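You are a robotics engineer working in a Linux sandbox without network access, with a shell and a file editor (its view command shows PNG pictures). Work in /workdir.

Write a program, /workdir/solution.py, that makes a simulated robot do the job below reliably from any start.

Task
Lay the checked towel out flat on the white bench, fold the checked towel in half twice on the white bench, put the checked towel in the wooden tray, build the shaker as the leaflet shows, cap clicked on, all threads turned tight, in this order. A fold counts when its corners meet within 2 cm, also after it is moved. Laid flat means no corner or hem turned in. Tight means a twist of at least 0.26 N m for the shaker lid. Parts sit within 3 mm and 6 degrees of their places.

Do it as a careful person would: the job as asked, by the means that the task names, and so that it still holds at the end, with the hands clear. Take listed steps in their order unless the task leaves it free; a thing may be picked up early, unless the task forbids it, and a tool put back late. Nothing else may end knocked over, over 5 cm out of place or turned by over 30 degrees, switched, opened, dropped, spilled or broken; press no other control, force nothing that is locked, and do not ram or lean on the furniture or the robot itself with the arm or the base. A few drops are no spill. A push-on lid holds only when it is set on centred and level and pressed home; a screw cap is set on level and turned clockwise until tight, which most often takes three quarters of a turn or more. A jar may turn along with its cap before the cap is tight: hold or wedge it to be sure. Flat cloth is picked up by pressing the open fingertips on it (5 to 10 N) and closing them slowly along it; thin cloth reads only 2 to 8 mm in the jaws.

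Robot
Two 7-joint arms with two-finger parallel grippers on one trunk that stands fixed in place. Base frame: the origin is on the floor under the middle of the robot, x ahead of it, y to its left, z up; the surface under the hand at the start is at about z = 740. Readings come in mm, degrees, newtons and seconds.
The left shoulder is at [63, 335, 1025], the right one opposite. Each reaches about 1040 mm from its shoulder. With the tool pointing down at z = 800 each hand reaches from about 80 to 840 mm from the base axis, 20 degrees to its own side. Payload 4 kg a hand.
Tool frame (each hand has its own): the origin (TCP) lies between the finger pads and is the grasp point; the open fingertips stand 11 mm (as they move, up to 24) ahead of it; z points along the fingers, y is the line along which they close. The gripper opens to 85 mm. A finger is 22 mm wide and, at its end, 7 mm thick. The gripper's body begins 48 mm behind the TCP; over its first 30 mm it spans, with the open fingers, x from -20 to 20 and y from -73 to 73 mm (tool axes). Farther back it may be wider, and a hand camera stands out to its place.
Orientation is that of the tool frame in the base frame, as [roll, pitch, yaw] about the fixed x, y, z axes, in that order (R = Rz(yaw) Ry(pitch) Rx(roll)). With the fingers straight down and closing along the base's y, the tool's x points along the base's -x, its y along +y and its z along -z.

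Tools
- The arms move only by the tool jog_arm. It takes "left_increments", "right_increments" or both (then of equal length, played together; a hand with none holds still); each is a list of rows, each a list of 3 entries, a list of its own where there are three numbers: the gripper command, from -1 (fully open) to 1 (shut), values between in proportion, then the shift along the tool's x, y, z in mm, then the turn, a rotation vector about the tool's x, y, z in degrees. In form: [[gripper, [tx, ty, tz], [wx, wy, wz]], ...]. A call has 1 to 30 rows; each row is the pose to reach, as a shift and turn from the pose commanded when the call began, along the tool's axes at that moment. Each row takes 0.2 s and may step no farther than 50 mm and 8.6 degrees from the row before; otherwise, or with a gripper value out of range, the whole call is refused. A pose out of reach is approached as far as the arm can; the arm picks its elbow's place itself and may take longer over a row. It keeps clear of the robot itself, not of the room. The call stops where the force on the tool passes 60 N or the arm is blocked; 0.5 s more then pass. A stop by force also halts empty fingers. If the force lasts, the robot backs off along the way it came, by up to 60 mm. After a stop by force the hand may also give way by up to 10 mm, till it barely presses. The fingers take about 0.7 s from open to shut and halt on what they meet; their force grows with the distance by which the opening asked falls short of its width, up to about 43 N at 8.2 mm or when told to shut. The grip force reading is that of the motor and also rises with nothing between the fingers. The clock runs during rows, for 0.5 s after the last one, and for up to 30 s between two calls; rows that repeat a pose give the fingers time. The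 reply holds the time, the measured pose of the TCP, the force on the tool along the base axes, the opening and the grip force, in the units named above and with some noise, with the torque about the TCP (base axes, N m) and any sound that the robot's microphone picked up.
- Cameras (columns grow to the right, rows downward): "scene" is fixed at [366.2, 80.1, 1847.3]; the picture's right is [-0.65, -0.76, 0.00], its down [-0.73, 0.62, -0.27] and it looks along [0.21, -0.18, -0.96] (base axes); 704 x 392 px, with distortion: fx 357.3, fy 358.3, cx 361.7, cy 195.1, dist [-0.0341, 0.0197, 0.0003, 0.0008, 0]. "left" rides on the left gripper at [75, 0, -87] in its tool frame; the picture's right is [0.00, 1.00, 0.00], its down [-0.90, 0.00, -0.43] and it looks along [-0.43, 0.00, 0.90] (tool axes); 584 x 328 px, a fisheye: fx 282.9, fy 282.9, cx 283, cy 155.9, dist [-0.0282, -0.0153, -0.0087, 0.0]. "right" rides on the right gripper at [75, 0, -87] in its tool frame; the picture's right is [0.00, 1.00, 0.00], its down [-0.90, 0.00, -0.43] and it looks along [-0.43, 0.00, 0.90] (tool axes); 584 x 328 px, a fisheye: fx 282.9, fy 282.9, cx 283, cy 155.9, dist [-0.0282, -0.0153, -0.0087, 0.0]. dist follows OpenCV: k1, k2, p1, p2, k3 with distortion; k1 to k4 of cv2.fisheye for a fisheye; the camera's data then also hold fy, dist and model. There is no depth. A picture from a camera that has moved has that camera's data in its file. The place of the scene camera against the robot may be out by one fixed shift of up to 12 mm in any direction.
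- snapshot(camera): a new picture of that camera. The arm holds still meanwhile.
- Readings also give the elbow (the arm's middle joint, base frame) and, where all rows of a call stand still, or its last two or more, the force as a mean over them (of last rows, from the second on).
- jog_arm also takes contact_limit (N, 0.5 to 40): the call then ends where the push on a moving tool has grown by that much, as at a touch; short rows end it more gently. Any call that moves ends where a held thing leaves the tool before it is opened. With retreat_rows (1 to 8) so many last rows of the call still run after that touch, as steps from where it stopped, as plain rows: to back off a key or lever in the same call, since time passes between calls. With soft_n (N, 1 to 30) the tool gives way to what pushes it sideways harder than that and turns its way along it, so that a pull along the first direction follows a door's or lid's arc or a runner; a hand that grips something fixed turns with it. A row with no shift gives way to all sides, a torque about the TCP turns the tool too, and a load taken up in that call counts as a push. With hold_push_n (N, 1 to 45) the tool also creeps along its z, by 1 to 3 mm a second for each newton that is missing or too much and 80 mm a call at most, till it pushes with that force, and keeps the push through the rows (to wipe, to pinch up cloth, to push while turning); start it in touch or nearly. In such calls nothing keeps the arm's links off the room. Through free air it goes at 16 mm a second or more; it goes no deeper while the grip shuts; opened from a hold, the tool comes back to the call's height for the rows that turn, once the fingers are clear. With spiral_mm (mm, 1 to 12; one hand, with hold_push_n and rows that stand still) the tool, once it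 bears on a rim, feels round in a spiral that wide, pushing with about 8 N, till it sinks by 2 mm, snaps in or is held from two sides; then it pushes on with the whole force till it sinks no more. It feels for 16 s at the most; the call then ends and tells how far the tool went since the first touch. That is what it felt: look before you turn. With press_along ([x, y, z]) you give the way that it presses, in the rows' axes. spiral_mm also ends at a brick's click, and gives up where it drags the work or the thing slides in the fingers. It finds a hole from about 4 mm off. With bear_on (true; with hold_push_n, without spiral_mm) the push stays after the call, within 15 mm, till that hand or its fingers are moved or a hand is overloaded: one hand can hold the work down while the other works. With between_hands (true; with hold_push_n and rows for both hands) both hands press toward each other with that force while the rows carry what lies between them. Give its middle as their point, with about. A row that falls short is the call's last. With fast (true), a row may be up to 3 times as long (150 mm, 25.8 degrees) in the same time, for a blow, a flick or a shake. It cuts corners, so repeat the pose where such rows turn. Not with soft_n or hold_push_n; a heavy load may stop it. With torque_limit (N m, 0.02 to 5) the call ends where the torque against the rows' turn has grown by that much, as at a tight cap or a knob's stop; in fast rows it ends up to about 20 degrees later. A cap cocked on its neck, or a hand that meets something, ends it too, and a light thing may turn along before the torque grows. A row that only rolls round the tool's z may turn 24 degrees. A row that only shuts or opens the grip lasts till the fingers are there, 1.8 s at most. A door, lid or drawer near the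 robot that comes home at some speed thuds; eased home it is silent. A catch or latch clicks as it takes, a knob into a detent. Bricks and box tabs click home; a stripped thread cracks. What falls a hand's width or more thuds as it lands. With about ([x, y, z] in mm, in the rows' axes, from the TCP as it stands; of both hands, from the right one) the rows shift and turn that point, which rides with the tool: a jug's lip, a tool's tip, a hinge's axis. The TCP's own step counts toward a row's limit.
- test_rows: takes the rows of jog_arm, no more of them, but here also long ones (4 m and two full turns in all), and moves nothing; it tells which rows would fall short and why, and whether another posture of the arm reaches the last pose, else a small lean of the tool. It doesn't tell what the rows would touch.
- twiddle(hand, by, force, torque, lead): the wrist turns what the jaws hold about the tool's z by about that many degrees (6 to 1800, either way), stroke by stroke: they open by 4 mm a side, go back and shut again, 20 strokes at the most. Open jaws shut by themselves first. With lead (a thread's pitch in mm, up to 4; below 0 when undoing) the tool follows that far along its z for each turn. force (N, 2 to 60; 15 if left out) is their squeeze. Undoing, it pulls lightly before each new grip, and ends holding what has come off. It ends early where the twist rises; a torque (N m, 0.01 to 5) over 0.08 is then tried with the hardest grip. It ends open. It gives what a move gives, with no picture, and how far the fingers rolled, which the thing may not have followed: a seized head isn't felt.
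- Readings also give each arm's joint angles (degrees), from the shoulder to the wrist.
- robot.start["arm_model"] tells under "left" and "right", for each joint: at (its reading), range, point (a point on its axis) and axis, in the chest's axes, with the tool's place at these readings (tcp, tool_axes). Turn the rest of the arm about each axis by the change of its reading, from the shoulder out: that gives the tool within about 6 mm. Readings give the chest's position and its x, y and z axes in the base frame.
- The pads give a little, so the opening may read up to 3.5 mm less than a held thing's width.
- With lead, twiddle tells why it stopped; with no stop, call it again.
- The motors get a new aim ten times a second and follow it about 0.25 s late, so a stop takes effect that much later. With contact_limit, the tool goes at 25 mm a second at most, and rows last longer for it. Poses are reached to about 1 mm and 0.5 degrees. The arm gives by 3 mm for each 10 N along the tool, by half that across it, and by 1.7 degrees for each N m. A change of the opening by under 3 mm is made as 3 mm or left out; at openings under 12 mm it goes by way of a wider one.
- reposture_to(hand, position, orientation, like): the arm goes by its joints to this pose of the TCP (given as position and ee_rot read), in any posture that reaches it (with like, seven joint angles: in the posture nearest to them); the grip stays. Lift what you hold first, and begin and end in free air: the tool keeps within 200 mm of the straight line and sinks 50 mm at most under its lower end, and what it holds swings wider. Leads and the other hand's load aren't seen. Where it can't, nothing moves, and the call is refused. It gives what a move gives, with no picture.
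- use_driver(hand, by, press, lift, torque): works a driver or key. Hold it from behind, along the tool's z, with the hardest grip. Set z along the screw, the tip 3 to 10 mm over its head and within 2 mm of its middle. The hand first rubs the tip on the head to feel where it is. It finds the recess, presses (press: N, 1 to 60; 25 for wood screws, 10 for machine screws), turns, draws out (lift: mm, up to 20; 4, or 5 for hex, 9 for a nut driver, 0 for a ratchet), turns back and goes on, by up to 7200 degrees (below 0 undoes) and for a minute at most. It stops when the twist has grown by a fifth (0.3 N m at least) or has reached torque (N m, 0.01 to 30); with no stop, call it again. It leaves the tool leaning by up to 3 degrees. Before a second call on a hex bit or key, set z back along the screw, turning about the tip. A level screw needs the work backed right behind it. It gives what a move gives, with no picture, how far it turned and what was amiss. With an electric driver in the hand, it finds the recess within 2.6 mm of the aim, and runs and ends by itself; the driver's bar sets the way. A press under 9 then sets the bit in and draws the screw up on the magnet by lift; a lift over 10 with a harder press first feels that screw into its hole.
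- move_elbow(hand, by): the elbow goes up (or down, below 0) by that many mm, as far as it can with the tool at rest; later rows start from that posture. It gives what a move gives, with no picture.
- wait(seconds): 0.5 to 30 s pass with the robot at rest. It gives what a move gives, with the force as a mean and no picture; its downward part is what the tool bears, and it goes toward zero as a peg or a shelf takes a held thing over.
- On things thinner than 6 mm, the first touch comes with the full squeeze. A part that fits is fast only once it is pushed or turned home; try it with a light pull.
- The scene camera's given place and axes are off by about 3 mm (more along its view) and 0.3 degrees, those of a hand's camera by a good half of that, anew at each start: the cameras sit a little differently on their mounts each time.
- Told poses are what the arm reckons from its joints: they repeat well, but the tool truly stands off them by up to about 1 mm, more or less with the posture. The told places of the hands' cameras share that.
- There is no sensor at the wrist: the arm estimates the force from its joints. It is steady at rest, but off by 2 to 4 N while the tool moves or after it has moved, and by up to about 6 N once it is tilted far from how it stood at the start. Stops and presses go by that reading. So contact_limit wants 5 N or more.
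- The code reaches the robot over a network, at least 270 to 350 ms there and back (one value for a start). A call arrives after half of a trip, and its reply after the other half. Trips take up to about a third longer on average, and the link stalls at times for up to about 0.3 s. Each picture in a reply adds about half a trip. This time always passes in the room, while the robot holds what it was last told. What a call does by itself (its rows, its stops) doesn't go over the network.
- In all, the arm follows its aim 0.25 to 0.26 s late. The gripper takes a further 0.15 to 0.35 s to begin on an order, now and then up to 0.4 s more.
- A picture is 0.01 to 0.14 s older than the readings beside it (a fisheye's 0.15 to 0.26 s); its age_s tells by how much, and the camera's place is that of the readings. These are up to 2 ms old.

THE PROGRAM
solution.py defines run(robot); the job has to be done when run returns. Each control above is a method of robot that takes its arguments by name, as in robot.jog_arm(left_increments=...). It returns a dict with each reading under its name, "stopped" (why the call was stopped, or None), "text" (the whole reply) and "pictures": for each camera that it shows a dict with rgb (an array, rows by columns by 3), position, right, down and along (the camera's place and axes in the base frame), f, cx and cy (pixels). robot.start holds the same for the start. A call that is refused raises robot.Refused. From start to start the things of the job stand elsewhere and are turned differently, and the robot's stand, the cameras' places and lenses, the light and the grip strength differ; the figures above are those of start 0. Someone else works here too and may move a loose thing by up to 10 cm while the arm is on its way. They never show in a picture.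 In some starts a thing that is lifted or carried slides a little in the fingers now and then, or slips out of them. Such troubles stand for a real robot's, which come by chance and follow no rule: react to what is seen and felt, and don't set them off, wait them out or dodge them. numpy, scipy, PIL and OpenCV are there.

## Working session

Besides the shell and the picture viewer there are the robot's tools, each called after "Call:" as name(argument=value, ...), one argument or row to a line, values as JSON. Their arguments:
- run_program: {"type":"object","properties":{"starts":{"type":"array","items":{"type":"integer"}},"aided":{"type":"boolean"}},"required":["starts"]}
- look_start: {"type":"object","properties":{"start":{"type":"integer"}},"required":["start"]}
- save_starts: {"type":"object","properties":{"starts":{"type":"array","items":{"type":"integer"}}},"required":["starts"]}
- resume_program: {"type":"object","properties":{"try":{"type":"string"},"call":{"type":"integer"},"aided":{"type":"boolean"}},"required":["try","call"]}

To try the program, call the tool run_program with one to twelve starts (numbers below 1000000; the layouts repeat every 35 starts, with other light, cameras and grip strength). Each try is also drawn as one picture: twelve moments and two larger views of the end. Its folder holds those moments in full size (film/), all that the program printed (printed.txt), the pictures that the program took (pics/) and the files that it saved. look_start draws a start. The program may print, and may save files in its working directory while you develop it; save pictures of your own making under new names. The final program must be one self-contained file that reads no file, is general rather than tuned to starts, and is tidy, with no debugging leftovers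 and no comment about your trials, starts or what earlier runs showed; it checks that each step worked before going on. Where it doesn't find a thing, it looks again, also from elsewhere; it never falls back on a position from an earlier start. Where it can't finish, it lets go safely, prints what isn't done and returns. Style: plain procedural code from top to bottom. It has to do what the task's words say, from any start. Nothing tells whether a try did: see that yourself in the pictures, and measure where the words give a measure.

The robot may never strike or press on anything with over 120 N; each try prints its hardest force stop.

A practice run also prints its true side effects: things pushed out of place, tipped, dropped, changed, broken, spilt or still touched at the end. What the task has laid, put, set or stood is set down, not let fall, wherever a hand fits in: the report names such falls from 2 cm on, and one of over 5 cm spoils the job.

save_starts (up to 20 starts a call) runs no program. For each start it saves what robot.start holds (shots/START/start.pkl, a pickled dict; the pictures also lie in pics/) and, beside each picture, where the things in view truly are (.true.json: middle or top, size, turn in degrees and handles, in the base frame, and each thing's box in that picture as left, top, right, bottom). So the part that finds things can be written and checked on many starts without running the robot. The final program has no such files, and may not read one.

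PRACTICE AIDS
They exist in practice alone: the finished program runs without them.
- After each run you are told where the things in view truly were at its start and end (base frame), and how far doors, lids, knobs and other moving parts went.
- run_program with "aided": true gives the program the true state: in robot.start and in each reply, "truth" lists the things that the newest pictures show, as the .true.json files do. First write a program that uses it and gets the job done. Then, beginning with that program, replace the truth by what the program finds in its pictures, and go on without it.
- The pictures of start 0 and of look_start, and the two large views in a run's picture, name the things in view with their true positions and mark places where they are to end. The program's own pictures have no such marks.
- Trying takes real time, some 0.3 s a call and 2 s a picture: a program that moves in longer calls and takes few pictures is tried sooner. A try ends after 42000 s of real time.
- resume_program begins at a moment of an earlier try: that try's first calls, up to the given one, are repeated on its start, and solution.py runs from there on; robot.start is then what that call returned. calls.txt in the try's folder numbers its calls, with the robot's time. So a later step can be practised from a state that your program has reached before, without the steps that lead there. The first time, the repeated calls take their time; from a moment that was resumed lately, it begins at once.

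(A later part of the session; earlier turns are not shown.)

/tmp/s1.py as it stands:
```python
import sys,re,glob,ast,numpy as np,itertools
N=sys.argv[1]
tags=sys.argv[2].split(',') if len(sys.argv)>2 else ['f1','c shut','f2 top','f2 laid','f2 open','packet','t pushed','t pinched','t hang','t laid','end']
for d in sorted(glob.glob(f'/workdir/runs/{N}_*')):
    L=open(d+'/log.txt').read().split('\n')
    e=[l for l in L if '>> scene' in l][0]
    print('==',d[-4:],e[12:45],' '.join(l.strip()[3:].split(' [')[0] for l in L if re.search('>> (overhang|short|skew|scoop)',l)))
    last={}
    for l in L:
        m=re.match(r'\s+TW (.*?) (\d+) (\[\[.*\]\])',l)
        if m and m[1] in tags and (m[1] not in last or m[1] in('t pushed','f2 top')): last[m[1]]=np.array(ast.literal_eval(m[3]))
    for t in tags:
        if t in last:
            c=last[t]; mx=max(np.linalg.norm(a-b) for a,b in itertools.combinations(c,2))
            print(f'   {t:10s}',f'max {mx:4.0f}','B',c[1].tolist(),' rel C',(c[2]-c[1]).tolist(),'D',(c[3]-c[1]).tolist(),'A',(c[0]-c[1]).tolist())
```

```bash
cd /workdir; ls; python3 /tmp/s1.py 046 | head -80; cat runs/046_start27/log.txt | head -150
```

```text
base.py
build.py
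c2.py
c3.py
c4.py
cloth.py
ds.py
ed.py
elb.py
eyes.py
eyes2.py
final_035.py
ld.py
lg.sh
lg2.sh
lib0.py
mkwhich.py
mock.py
mock2.py
mont.py
old_solution_029.py
ov.py
ov2.py
pics
pv.py
runs
see.py
sh.py
shl.sh
shots
sm.py
sm2.py
sm3.py
solution.py
src
start0
t1.py
t10.py
t11.py
t12.py
t13.py
t14.py
t15.py
t16.py
t17.py
t18.py
t19.py
t2.py
t20.py
t21.py
t3.py
t4.py
t5.py
t6.py
t7.py
t8.py
t9.py
tc.py
vt.py
vt1.py
vt2.py
vt3.py
vt4.py
vt5.py
vt6.py
which.py
== art0  [540. -93.] 331.0 [772, 813] (ar overhang 2.3 scoop 2.1 short 22 short 19 overhang 4.0
   f1         max  322 B [318, -241, 741]  rel C [2, -9, 0] D [-8, 306, -5] A [-8, 313, -8]
   c shut     max  297 B [318, -239, 741]  rel C [-3, -3, 1] D [6, 291, 40] A [9, 291, 39]
   f2 top     max  238 B [345, -125, 741]  rel C [-1, 0, 2] D [3, 169, 167] A [4, 169, 168]
   f2 laid    max   51 B [344, -117, 741]  rel C [-2, 1, 1] D [12, 19, 44] A [13, 18, 46]
   f2 open    max   18 B [344, -118, 741]  rel C [-2, 2, 1] D [-3, -5, 3] A [-3, 11, 12]
   packet     max   18 B [344, -118, 741]  rel C [-2, 2, 1] D [-3, -5, 3] A [-3, 11, 12]
   t pushed   max   18 B [313, -121, 738]  rel C [-2, 1, 1] D [-3, -5, 4] A [-4, 10, 13]
   t pinched  max   18 B [315, -116, 759]  rel C [4, -1, 10] D [3, -10, 15] A [2, 5, 17]
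   t hang     max   19 B [718, 250, 1047]  rel C [11, 1, 6] D [15, -6, 10] A [12, 9, 11]
   t laid     max   20 B [486, 143, 769]  rel C [9, -1, 11] D [10, -8, 15] A [6, 7, 18]
   end        max   18 B [476, 136, 747]  rel C [3, 1, 2] D [4, -8, 3] A [-5, 7, 8]
== rt14  [489. -98.] 279.0 [754, 746] (ar overhang 2.4 scoop 3.2 short 22 short 19 overhang 4.4
   f1         max  320 B [265, -237, 743]  rel C [0, -13, 1] D [-8, 300, -9] A [-8, 307, -11]
   c shut     max  296 B [263, -233, 738]  rel C [-2, -9, 1] D [13, 283, 45] A [16, 283, 44]
   f2 top     max  231 B [289, -119, 746]  rel C [0, -6, 3] D [10, 159, 162] A [13, 160, 163]
   f2 laid    max   46 B [285, -112, 744]  rel C [0, -4, 2] D [18, 8, 39] A [20, 8, 41]
   f2 open    max   14 B [285, -112, 741]  rel C [-1, -4, 2] D [8, -11, 2] A [5, -5, 3]
   packet     max   14 B [285, -112, 741]  rel C [-1, -4, 2] D [8, -11, 2] A [5, -5, 3]
   t pushed   max   15 B [259, -112, 738]  rel C [-1, -6, 1] D [7, -13, 4] A [4, -7, 5]
   t pinched  max   12 B [269, -112, 771]  rel C [-1, -3, 2] D [2, -12, 0] A [1, -6, 4]
   t hang     max   12 B [646, 214, 1053]  rel C [1, -3, 2] D [3, -11, -2] A [4, -5, 2]
   t laid     max   10 B [397, 142, 779]  rel C [1, -3, 2] D [3, -9, 1] A [3, -5, 4]
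   end        max   11 B [375, 137, 748]  rel C [2, -1, 1] D [7, -9, 1] A [2, -2, 4]
== rt17  [ 437. -197.] 228.5 [669, 686] ( overhang 2.4 scoop 2.4 short 16 short 12 overhang 4.8
   f1         max  321 B [214, -343, 740]  rel C [2, -7, 1] D [-5, 307, -4] A [-6, 314, -7]
   c shut     max  297 B [213, -340, 737]  rel C [-2, -3, 1] D [11, 290, 44] A [13, 291, 43]
   f2 top     max  234 B [228, -219, 741]  rel C [-1, -3, 2] D [18, 159, 169] A [20, 159, 169]
   f2 laid    max   47 B [227, -219, 741]  rel C [-1, -3, 2] D [7, 13, 43] A [10, 13, 44]
   f2 open    max    9 B [227, -218, 741]  rel C [-2, -3, 2] D [-2, -6, 3] A [1, -3, 8]
   packet     max    9 B [227, -218, 741]  rel C [-2, -3, 2] D [-2, -6, 3] A [1, -3, 8]
   t pushed   max   11 B [212, -219, 736]  rel C [-2, -3, 1] D [-2, -6, 5] A [0, -4, 10]
   t pinched  max   39 B [239, -208, 745]  rel C [-20, -13, 24] D [-15, -17, 32] A [-7, -12, 36]
   t hang     max   40 B [624, 149, 1022]  rel C [-3, -13, 32] D [9, -16, 36] A [15, -10, 35]
   t laid     max   41 B [396, 55, 749]  rel C [-17, -17, 24] D [-12, -21, 32] A [2, -5, 41]
   end        max   13 B [377, 37, 747]  rel C [-8, -3, 1] D [-9, -8, 3] A [-11, -3, 7]
== art2  [ 590. -200.] 382.4 [833, 841] ( overhang 2.5 scoop 2.5 short 20 short 13 overhang 4.4
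   f1         max  324 B [368, -341, 741]  rel C [2, -10, 0] D [-7, 304, -4] A [-8, 314, -6]
   c shut     max  298 B [367, -339, 741]  rel C [-2, -3, 1] D [9, 291, 43] A [11, 292, 42]
   f2 top     max  231 B [383, -217, 741]  rel C [-2, -3, 2] D [15, 155, 167] A [16, 156, 169]
   f2 laid    max   52 B [382, -212, 741]  rel C [-2, -3, 2] D [7, 19, 45] A [8, 19, 48]
   f2 open    max    7 B [382, -212, 741]  rel C [-2, -4, 2] D [-4, -2, 4] A [-2, 2, 6]
   packet     max    7 B [382, -212, 741]  rel C [-2, -4, 2] D [-4, -2, 4] A [-2, 2, 6]
   t pushed   max    7 B [364, -219, 740]  rel C [-2, -3, 1] D [-5, -2, 4] A [-3, 2, 6]
   t pinched  max   11 B [372, -218, 765]  rel C [-1, -3, 4] D [-1, -2, 11] A [1, 1, 11]
   t hang     max   12 B [840, 87, 1048]  rel C [-1, -3, 4] D [3, -2, 11] A [3, 2, 11]
   t laid     max   12 B [595, 80, 774]  rel C [-1, -3, 5] D [2, -3, 11] A [4, 1, 11]
   end        max    5 B [577, 79, 747]  rel C [1, -2, 1] D [-1, -3, 3] A [-1, 2, 4]
== rt20  [ 447. -151.] 230.0 [647, 663] ( overhang 3.6 scoop 2.4 short 19 short 11 overhang 5.2
   f1         max  322 B [216, -296, 741]  rel C [1, -8, 0] D [-6, 304, -8] A [-5, 314, -11]
   c shut     max  298 B [214, -293, 740]  rel C [0, -6, 1] D [6, 288, 39] A [10, 289, 39]
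   f2 top     max  235 B [230, -173, 741]  rel C [0, -6, 1] D [12, 160, 163] A [16, 161, 165]
   f2 laid    max   46 B [229, -172, 741]  rel C [0, -6, 1] D [6, 15, 38] A [9, 14, 41]
   f2 open    max   13 B [229, -172, 741]  rel C [0, -6, 1] D [1, -1, 6] A [3, 2, 11]
   packet     max   13 B [229, -172, 741]  rel C [0, -6, 1] D [1, -1, 6] A [3, 2, 11]
   t pushed   max   14 B [211, -170, 737]  rel C [-1, -6, 1] D [-1, -2, 8] A [1, 1, 13]
   t pinched  max   14 B [229, -169, 768]  rel C [-2, -4, 6] D [-4, 0, 11] A [-4, 3, 13]
   t hang     max   13 B [622, 121, 1049]  rel C [1, -4, 6] D [2, 1, 11] A [3, 3, 12]
   t laid     max   13 B [366, 90, 773]  rel C [-2, -3, 6] D [-3, 1, 11] A [-2, 3, 13]
   end        max   10 B [348, 89, 747]  rel C [-2, -4, 2] D [-4, 1, 6] A [-4, 5, 7]
== rt22  [ 546. -115.] 328.7 [808, 808] ( overhang 2.8 scoop 2.4 short 21 short 7 overhang 4.8
   f1         max  322 B [315, -260, 741]  rel C [1, -7, 0] D [-5, 306, -7] A [-7, 315, -11]
   c shut     max  296 B [312, -255, 735]  rel C [0, -3, 2] D [10, 289, 46] A [9, 290, 46]
   f2 top     max  233 B [333, -139, 741]  rel C [1, -4, 1] D [12, 161, 162] A [12, 162, 164]
   f2 laid    max   47 B [331, -131, 741]  rel C [1, -5, 1] D [8, 18, 39] A [7, 17, 42]
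   f2 open    max   11 B [331, -131, 741]  rel C [1, -5, 1] D [2, -1, 6] A [0, 4, 7]
   packet     max   11 B [331, -131, 741]  rel C [1, -5, 1] D [2, -1, 6] A [0, 4, 7]
   t pushed   max   10 B [312, -133, 739]  rel C [1, -4, 1] D [2, -1, 7] A [0, 4, 7]
   t pinched  max   10 B [320, -131, 763]  rel C [-1, -4, 3] D [-1, -3, 6] A [-3, 4, 9]
   t hang     max   10 B [730, 161, 1045]  rel C [1, -4, 4] D [1, -2, 6] A [2, 4, 9]
   t laid     max   11 B [480, 121, 772]  rel C [0, -3, 3] D [0, -2, 6] A [0, 4, 10]
   end        max   10 B [464, 118, 747]  rel C [2, -3, 1] D [1, -2, 5] A [-2, 5, 5]
== rt23  [ 538. -198.] 330.2 [797, 805] ( overhang 2.9 scoop 2.9 short 20 short 10 overhang 4.8
   f1         max  322 B [318, -340, 741]  rel C [0, -9, 1] D [-9, 305, -5] A [-8, 313, -9]
   c shut     max  297 B [317, -337, 741]  rel C [-2, -5, 1] D [7, 288, 42] A [10, 289, 40]
   f2 top     max  235 B [331, -218, 741]  rel C [-2, -5, 1] D [18, 158, 168] A [20, 159, 168]
   f2 laid    max   52 B [330, -218, 741]  rel C [-2, -5, 1] D [8, 15, 45] A [10, 15, 47]
   f2 open    max   11 B [330, -217, 741]  rel C [-3, -5, 2] D [0, -7, 3] A [2, -4, 10]
   packet     max   11 B [330, -217, 741]  rel C [-3, -5, 2] D [0, -7, 3] A [2, -4, 10]
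   t pushed   max   13 B [309, -212, 737]  rel C [-2, -6, 1] D [1, -7, 6] A [1, -4, 12]
    >> variant 27 {'FORCE': True}
    >> STEP laying the towel flat 0.0
1 t 3.3 l [430.2, 200.2, 1080.3] [-180, 0, -120] F [-0.3, 0.3, 0.4] gap 85.1 0.0 q [17, 11, -2, 88, 0, 81, 101] el [139, 311, 1438] find_scene/swing 
2 snap left 85.1 
   TW  2 [[397, 93, 744], [636, -79, 743], [773, -248, 741], [538, -53, 742]] 0.57 762.0
   TR [641.0, 288.0, 746.0] 8.0
   AT bottle [646.0, -349.0, 823.0] 0 -88.0 [748.0, 898.0]
   AT ball [464.0, -275.0, 768.0] 0 -88.0 [749.0, 787.0]
   AT strainer [554.0, -272.0, 767.0] 0 -88.0 [748.0, 787.0]
   AT ring [555.0, -356.0, 752.0] 0 -88.0 [748.0, 756.0]
   AT lid [404.0, -348.0, 764.0] 11 65.0 [738.0, 790.0]
   AT cap [828.0, -358.0, 750.0] 0 -16.0 [740.0, 760.0]
3 t 8.2 r [570.7, -198.3, 1000.0] [180, -25, 90] F [1.2, 0.5, -1.2] gap 85.1 0.0 q [-2, 31, -2, 79, -25, 71, 98] el [274, -341, 1387] hover/swing 
4 t 10.4 l [570.5, 132.8, 998.5] [180, -25, -90] F [0.8, 0.1, -1.2] gap 85.1 0.1 q [7, 31, -1, 78, -26, 69, 91] el [277, 309, 1385] hover/glide 
4 t 10.4 r [569.9, -198.2, 1000.5] [-180, -25, 90] F [2.2, -0.6, 0.1] gap 85.1 0.0 q [-2, 31, -2, 79, -25, 72, 98] el [275, -341, 1387] hover/glide 
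5 snap left 85.1 start
   TW start 5 [[397, 93, 744], [636, -79, 743], [773, -248, 741], [538, -53, 742]] 0.57 762.0
   TR [641.0, 288.0, 746.0] 8.0
   AT bottle [646.0, -349.0, 823.0] 0 -88.0 [748.0, 898.0]
   AT ball [464.0, -275.0, 768.0] 0 -88.0 [749.0, 787.0]
   AT strainer [554.0, -272.0, 767.0] 0 -88.0 [748.0, 787.0]
   AT ring [555.0, -356.0, 752.0] 0 -88.0 [748.0, 756.0]
   AT lid [404.0, -348.0, 764.0] 11 65.0 [738.0, 790.0]
   AT cap [828.0, -358.0, 750.0] 0 -16.0 [740.0, 760.0]
   LF [946.0, -87.0, 873.0] -92.0 0
6 snap right 85.1 start
   TW start 6 [[397, 93, 744], [636, -79, 743], [773, -248, 741], [538, -53, 742]] 0.57 762.0
   TR [641.0, 288.0, 746.0] 8.0
   AT bottle [646.0, -349.0, 823.0] 0 -88.0 [748.0, 898.0]
   AT ball [464.0, -275.0, 768.0] 0 -88.0 [749.0, 787.0]
   AT strainer [554.0, -272.0, 767.0] 0 -88.0 [748.0, 787.0]
   AT ring [555.0, -356.0, 752.0] 0 -88.0 [748.0, 756.0]
   AT lid [404.0, -348.0, 764.0] 11 65.0 [738.0, 790.0]
   AT cap [828.0, -358.0, 750.0] 0 -16.0 [740.0, 760.0]
   LF [946.0, -87.0, 873.0] -92.0 0
    >> scene [589. -48.] 380.8 [838, 846] (array([635.40350309, 288.20223811]), np.float64(9.0))
    >> seen strainer [ 554. -274.] 2.1
    >> seen ball [ 476. -279.] 1.5
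    >> seen ring [ 579. -319.] 0.7
    >> seen lid [ 846. -232.] 0.0
    >> seen cap [746. -11.] 0.0
    >> seen bottle (array([ 648.32838781, -351.72094814,  817.        ]), 0, 0)
    >> nudge -14
    >> leaflet {'left': np.float64(-12.335348307765344), 'right': np.float64(-7.360023209619726)}
    >> tilts {'left': 0, 'right': 0}
7 t 16.2 l [635.3, 77.5, 821.0] [-180, 0, -90] F [-1.3, 0.0, -0.5] gap 50.6 0.1 q [28, 55, 10, 61, -9, 65, 72] el [367, 172, 1265] pinch/glide 
7 t 16.2 r [670.1, -206.5, 819.7] [-180, 0, 90] F [1.7, 0.4, -1.4] gap 50.6 0.1 q [16, 54, 9, 62, -8, 64, 84] el [392, -244, 1269] pinch/glide 
8 t 18.0 l [634.3, 77.9, 768.9] [-180, 0, -90] F [0.4, 0.2, 1.1] gap 50.6 0.1 q [28, 59, 11, 63, -11, 59, 73] el [379, 163, 1242] shake_out/pinch 
8 t 18.0 r [670.7, -206.7, 769.3] [180, 0, 90] F [-1.7, -0.8, -0.3] gap 50.6 0.0 q [15, 58, 8, 64, -8, 58, 84] el [407, -244, 1246] shake_out/pinch 
9 t 23.3 l [634.9, 76.8, 765.3] [180, 0, -90] F [-1.0, 0.2, 6.5] gap 12.5 1.3 q [28, 59, 11, 63, -11, 59, 73] el [382, 164, 1239] pinch/bear 
9 t 23.3 r [672.4, -205.6, 765.2] [180, 0, 90] F [-1.4, -1.4, 8.7] gap 12.8 1.4 q [15, 58, 8, 64, -8, 57, 84] el [409, -243, 1244] pinch/bear 
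10 t 25.9 l [635.6, 77.6, 765.7] [-180, 0, -90] F [1.1, 0.3, 3.0] gap 2.9 27.9 q [28, 59, 11, 63, -11, 59, 73] el [381, 163, 1239] pinch/clamp 
10 t 25.9 r [672.8, -205.9, 765.2] [180, 0, 90] F [0.4, -0.7, 5.4] gap 2.6 26.9 q [15, 59, 8, 64, -8, 58, 84] el [409, -245, 1243] pinch/clamp 
11 t 29.8 l [601.2, 78.2, 1051.8] [180, 0, -90] F [-0.7, -0.1, 0.2] gap 2.9 27.6 q [29, 42, 12, 43, -8, 95, 69] el [312, 196, 1334] lay_back/sweep 
11 t 29.8 r [601.7, -200.8, 1086.4] [180, 0, 90] F [1.2, -0.1, -0.6] gap 2.6 27.1 q [17, 35, 9, 50, -5, 95, 80] el [295, -264, 1367] lay_back/sweep 
12 t 32.8 l [754.1, 83.7, 1033.0] [-164, -6, -91] F [-0.1, 1.2, 0.2] gap 2.9 27.2 q [22, 53, 10, 29, -9, 82, 73] el [373, 211, 1280] lay_back/sweep 
12 t 32.8 r [754.7, -199.4, 1067.6] [166, -3, 90] F [0.4, 0.6, -0.8] gap 2.6 26.7 q [12, 50, 8, 27, -7, 88, 81] el [376, -268, 1296] lay_back/sweep 
13 t 37.1 l [506.6, 82.8, 798.4] [-180, 0, -90] F [-0.4, -1.1, -0.4] gap 2.9 27.3 q [35, 43, 10, 92, -10, 45, 69] el [300, 167, 1330] lay_back/sweep 
13 t 37.1 r [470.6, -196.9, 823.0] [180, 0, 90] F [-1.0, -1.6, 0.8] gap 2.6 26.7 q [22, 34, 6, 107, -5, 40, 77] el [278, -246, 1375] lay_back/sweep 
14 t 40.2 l [506.4, 82.4, 879.2] [-180, 0, -90] F [0.8, 0.1, -2.7] gap 44.8 0.0 q [36, 36, 11, 88, -8, 56, 68] el [266, 188, 1363] lay_back/let_go 
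14 t 40.2 r [470.8, -197.2, 903.5] [180, 0, 90] F [0.8, 1.4, -0.5] gap 44.8 0.1 q [24, 26, 8, 102, -4, 53, 76] el [229, -261, 1404] lay_back/let_go 
15 t 41.8 l [596.4, 124.8, 999.9] [180, -25, -90] F [2.5, -0.7, -1.4] gap 84.8 0.0 q [9, 35, 2, 71, -27, 73, 91] el [300, 298, 1369] hover/glide 
15 t 41.8 r [596.1, -204.8, 999.8] [180, -25, 90] F [0.5, -1.2, 0.9] gap 84.8 0.0 q [-1, 34, 0, 73, -26, 75, 98] el [295, -339, 1373] hover/glide 
16 snap left 84.8 l1
   TW l1 16 [[697, 108, 742], [704, -203, 741], [514, -259, 752], [488, -36, 741]] 0.59 767.0
   TR [641.0, 288.0, 746.0] 8.0
   AT bottle [646.0, -349.0, 823.0] 0 -88.0 [748.0, 898.0]
   AT ball [464.0, -275.0, 768.0] 0 -88.0 [749.0, 787.0]
   AT strainer [554.0, -272.0, 767.0] 0 -88.0 [748.0, 787.0]
   AT ring [555.0, -356.0, 752.0] 0 -88.0 [748.0, 756.0]
   AT lid [404.0, -348.0, 764.0] 11 65.0 [738.0, 790.0]
   AT cap [828.0, -358.0, 750.0] 0 -16.0 [740.0, 760.0]
   LF [946.0, -87.0, 873.0] -92.0 0
17 snap right 84.8 l1
   TW l1 17 [[697, 108, 742], [704, -203, 741], [514, -259, 752], [488, -36, 741]] 0.59 767.0
   TR [641.0, 288.0, 746.0] 8.0
   AT bottle [646.0, -349.0, 823.0] 0 -88.0 [748.0, 898.0]
   AT ball [464.0, -275.0, 768.0] 0 -88.0 [749.0, 787.0]
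   AT strainer [554.0, -272.0, 767.0] 0 -88.0 [748.0, 787.0]
   AT ring [555.0, -356.0, 752.0] 0 -88.0 [748.0, 756.0]
   AT lid [404.0, -348.0, 764.0] 11 65.0 [738.0, 790.0]
   AT cap [828.0, -358.0, 750.0] 0 -16.0 [740.0, 760.0]
   LF [946.0, -87.0, 873.0] -92.0 0
    >> rows [8 8 8 8 8 1 0 0 0 0 0] [34 34 34 32 34 34 34 32]
    >> tilts {'left': 0, 'right': 0}
18 t 45.0 l [676.6, 95.0, 820.9] [-180, 0, -89] F [1.2, -0.5, -0.8] gap 45.4 0.0 q [26, 60, 14, 51, -13, 70, 74] el [391, 177, 1236] pinch/glide 
18 t 45.0 r [680.6, -189.3, 820.6] [-180, 0, 91] F [0.4, -0.7, 0.4] gap 45.4 0.1 q [17, 56, 11, 58, -10, 66, 84] el [397, -233, 1257] pinch/glide 
19 t 46.8 l [675.2, 94.7, 769.3] [-180, 0, -89] F [0.0, 0.8, 0.2] gap 46.1 0.0 q [26, 63, 13, 53, -13, 65, 74] el [401, 171, 1214] pinch_row/pinch 
19 t 46.8 r [680.8, -189.8, 770.0] [-180, 0, 91] F [0.5, -0.7, -0.1] gap 46.1 0.1 q [18, 60, 12, 60, -12, 61, 85] el [409, -224, 1234] pinch_row/pinch 
20 t 51.1 l [675.7, 93.5, 765.5] [-180, 0, -89] F [-2.5, 0.5, 6.9] gap 12.8 1.4 q [26, 64, 13, 52, -13, 65, 74] el [403, 170, 1209] pinch/bear 
20 t 51.1 r [681.1, -188.9, 764.9] [180, 0, 91] F [-1.3, 0.2, 7.3] gap 12.8 0.8 q [18, 60, 12, 60, -12, 60, 85] el [411, -224, 1231] pinch/bear 
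21 t 57.9 l [676.4, 94.1, 765.6] [-180, 0, -89] F [0.9, -0.2, 4.4] gap 2.6 26.6 q [26, 64, 13, 53, -13, 64, 74] el [402, 170, 1211] pinch/clamp 
21 t 57.9 r [681.4, -189.2, 764.9] [180, 0, 91] F [1.3, 0.6, 3.7] gap 5.8 2.9 q [18, 60, 12, 61, -12, 60, 85] el [410, -223, 1232] pinch/clamp 
22 t 59.9 r [681.4, -189.3, 764.9] [180, 0, 91] F [2.5, -0.6, 4.2] gap 2.6 27.9 q [18, 60, 12, 60, -12, 60, 85] el [411, -223, 1232] pinch/clamp 
23 t 65.8 l [355.7, 104.0, 1207.6] [180, 0, -90] F [0.4, 0.5, -0.7] gap 2.6 26.6 q [45, 9, 10, 67, -2, 105, 54] el [113, 285, 1440] drape/sweep 
23 t 65.8 r [356.4, -181.5, 1208.6] [-180, 0, 90] F [1.6, 1.4, -1.6] gap 2.6 27.7 q [34, 4, 9, 73, 0, 104, 64] el [85, -319, 1445] drape/sweep 
24 t 68.4 l [361.2, 101.9, 1023.6] [180, 0, -90] F [-0.8, -0.5, -0.6] gap 2.6 26.5 q [46, 11, 12, 99, -2, 70, 56] el [120, 275, 1438] drape/sweep 
24 t 68.4 r [360.6, -181.2, 1023.0] [-180, 0, 90] F [0.5, -0.4, 0.7] gap 2.6 27.6 q [32, 6, 7, 105, -1, 69, 65] el [97, -313, 1444] drape/sweep 
25 t 74.3 l [790.6, 102.6, 791.6] [-160, 0, -90] F [-0.7, 0.7, 2.2] gap 2.6 26.3 q [25, 64, 13, 51, -6, 47, 72] el [406, 177, 1208] drape/sweep 
25 t 74.3 r [791.4, -182.2, 792.7] [160, 0, 90] F [0.2, -1.3, -0.6] gap 2.6 28.1 q [18, 60, 11, 58, -7, 42, 80] el [411, -224, 1231] drape/sweep 
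26 t 76.1 l [789.5, 102.6, 782.8] [-160, 0, -90] F [-0.9, 0.2, 2.1] gap 2.6 25.4 q [24, 64, 12, 51, -6, 46, 73] el [408, 178, 1206] drape/sweep 
26 t 76.1 r [789.0, -181.5, 782.3] [160, 0, 90] F [-0.5, -0.2, -0.1] gap 2.6 28.3 q [18, 61, 10, 59, -6, 41, 80] el [413, -224, 1228] drape/sweep 
27 t 79.4 l [794.1, 101.7, 848.0] [-160, 0, -90] F [-1.0, -0.2, 1.0] gap 24.3 0.0 q [24, 61, 14, 47, -7, 54, 74] el [397, 183, 1229] lay_flat/drape 
27 t 79.4 r [794.1, -180.9, 848.2] [160, 0, 90] F [0.5, -0.3, 0.8] gap 24.3 0.1 q [18, 57, 12, 55, -7, 49, 81] el [398, -227, 1253] lay_flat/drape 
28 t 81.9 l [596.4, 124.3, 1001.0] [180, -24, -90] F [0.5, -1.4, -1.4] gap 85.1 0.2 q [6, 35, -4, 72, -23, 71, 88] el [300, 311, 1370] hover/glide 
28 t 81.9 r [595.8, -204.7, 999.4] [-180, -25, 90] F [2.5, 1.3, 0.8] gap 85.1 0.1 q [-2, 34, -4, 73, -24, 74, 96] el [295, -346, 1373] hover/glide 
29 snap left 85.1 flat
   TW flat 29 [[836, 115, 741], [840, -195, 741], [382, -205, 741], [380, 107, 741]] 1.0 748.0
   TR [641.0, 288.0, 746.0] 8.0
   AT bottle [646.0, -349.0, 823.0] 0 -88.0 [748.0, 898.0]
   AT ball [464.0, -275.0, 768.0] 0 -88.0 [749.0, 787.0]
   AT strainer [554.0, -272.0, 767.0] 0 -88.0 [748.0, 787.0]
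   AT ring [555.0, -356.0, 752.0] 0 -88.0 [748.0, 756.0]
   AT lid [404.0, -348.0, 764.0] 11 65.0 [738.0, 790.0]
   AT cap [828.0, -358.0, 750.0] 0 -16.0 [740.0, 760.0]
   LF [946.0, -87.0, 873.0] -92.0 0
30 snap right 85.1 flat
   TW flat 30 [[836, 115, 741], [840, -195, 741], [382, -205, 741], [380, 107, 741]] 1.0 748.0
   TR [641.0, 288.0, 746.0] 8.0
   AT bottle [646.0, -349.0, 823.0] 0 -88.0 [748.0, 898.0]
   AT ball [464.0, -275.0, 768.0] 0 -88.0 [749.0, 787.0]
   AT strainer [554.0, -272.0, 767.0] 0 -88.0 [748.0, 787.0]
   AT ring [555.0, -356.0, 752.0] 0 -88.0 [748.0, 756.0]
   AT lid [404.0, -348.0, 764.0] 11 65.0 [738.0, 790.0]
   AT cap [828.0, -358.0, 750.0] 0 -16.0 [740.0, 760.0]
   LF [946.0, -87.0, 873.0] -92.0 0
    >> rows [8 8 8 8 8 8 8 8 8 8 8] [32 36 36 34 32 34 32 30]
    >> tilts {'left': 0, 'right': 0}
31 t 84.9 l [563.0, 84.4, 821.0] [180, 0, -90] F [-0.4, -0.6, -0.2] gap 46.4 0.1 q [30, 46, 8, 80, -7, 54, 69] el [327, 183, 1315] pinch/glide 
31 t 84.9 r [565.2, -185.1, 821.5] [180, 0, 91] F [0.3, -0.2, -1.9] gap 46.4 0.0 q [20, 43, 7, 88, -7, 50, 81] el [330, -238, 1334] pinch/glide 
32 t 86.7 l [563.8, 86.2, 769.0] [180, 0, -90] F [0.6, -0.5, 0.9] gap 46.4 0.1 q [29, 51, 7, 81, -7, 49, 70] el [348, 174, 1288] pinch_row/pinch 
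32 t 86.7 r [564.9, -186.3, 769.5] [-180, 0, 90] F [0.6, -0.7, -0.8] gap 46.4 0.0 q [20, 48, 7, 89, -7, 44, 80] el [355, -230, 1308] pinch_row/pinch 
33 t 90.6 l [564.8, 85.1, 765.7] [-180, 0, -90] F [-0.5, -0.4, 7.5] gap 13.1 1.6 q [30, 51, 7, 81, -7, 48, 69] el [349, 172, 1287] pinch/bear 
33 t 90.6 r [566.6, -185.6, 765.3] [180, 0, 90] F [0.4, 1.4, 6.2] gap 12.5 1.1 q [19, 48, 6, 89, -7, 43, 80] el [358, -231, 1305] pinch/bear 
34 t 93.2 l [563.7, 84.5, 766.0] [-180, 0, -90] F [0.3, -1.6, 3.1] gap 2.6 28.2 q [30, 51, 7, 81, -7, 48, 69] el [348, 172, 1287] pinch/clamp 
34 t 93.2 r [566.6, -185.1, 765.9] [-180, 0, 90] F [2.2, 3.3, 2.9] gap 2.6 27.8 q [20, 48, 6, 89, -7, 43, 80] el [357, -229, 1305] pinch/clamp 
35 t 97.1 l [458.8, 86.2, 804.9] [180, 0, -90] F [0.8, -0.2, -0.5] gap 2.6 28.2 q [35, 39, 6, 101, -6, 41, 65] el [280, 184, 1353] pull_back/sweep 
35 t 97.1 r [460.2, -185.7, 804.8] [-180, 0, 90] F [2.1, 0.4, 0.6] gap 2.6 27.6 q [24, 35, 6, 109, -6, 36, 75] el [284, -237, 1369] pull_back/sweep 
36 t 100.3 l [458.7, 86.1, 885.4] [180, 0, -90] F [0.9, 0.2, -0.1] gap 45.4 0.0 q [36, 31, 8, 96, -5, 53, 64] el [239, 204, 1384] pull_back/let_go 
36 t 100.3 r [460.1, -186.3, 884.7] [-180, 0, 90] F [1.9, 0.9, -0.8] gap 44.8 0.0 q [25, 26, 8, 105, -5, 49, 75] el [233, -254, 1401] pull_back/let_go 
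37 t 102.0 l [595.4, 125.2, 999.3] [-180, -25, -90] F [1.4, -0.2, -2.2] gap 85.1 0.1 q [8, 35, 0, 72, -26, 72, 90] el [299, 304, 1370] hover/glide 
37 t 102.0 r [596.3, -205.2, 1000.0] [-180, -25, 90] F [2.7, -0.6, 0.2] gap 84.8 0.0 q [-1, 34, -1, 73, -25, 75, 98] el [297, -341, 1372] hover/glide 
38 snap left 85.1 l1
   TW l1 38 [[696, 131, 741], [715, -183, 741], [418, -228, 741], [374, 68, 708]] 0.74 764.0
   TR [641.0, 288.0, 746.0] 8.0
   AT bottle [646.0, -349.0, 823.0] 0 -88.0 [748.0, 898.0]
   AT ball [464.0, -275.0, 768.0] 0 -88.0 [749.0, 787.0]
   AT strainer [554.0, -272.0, 767.0] 0 -88.0 [748.0, 787.0]
   AT ring [555.0, -356.0, 752.0] 0 -88.0 [748.0, 756.0]
   AT lid [404.0, -348.0, 764.0] 11 65.0 [738.0, 790.0]
```

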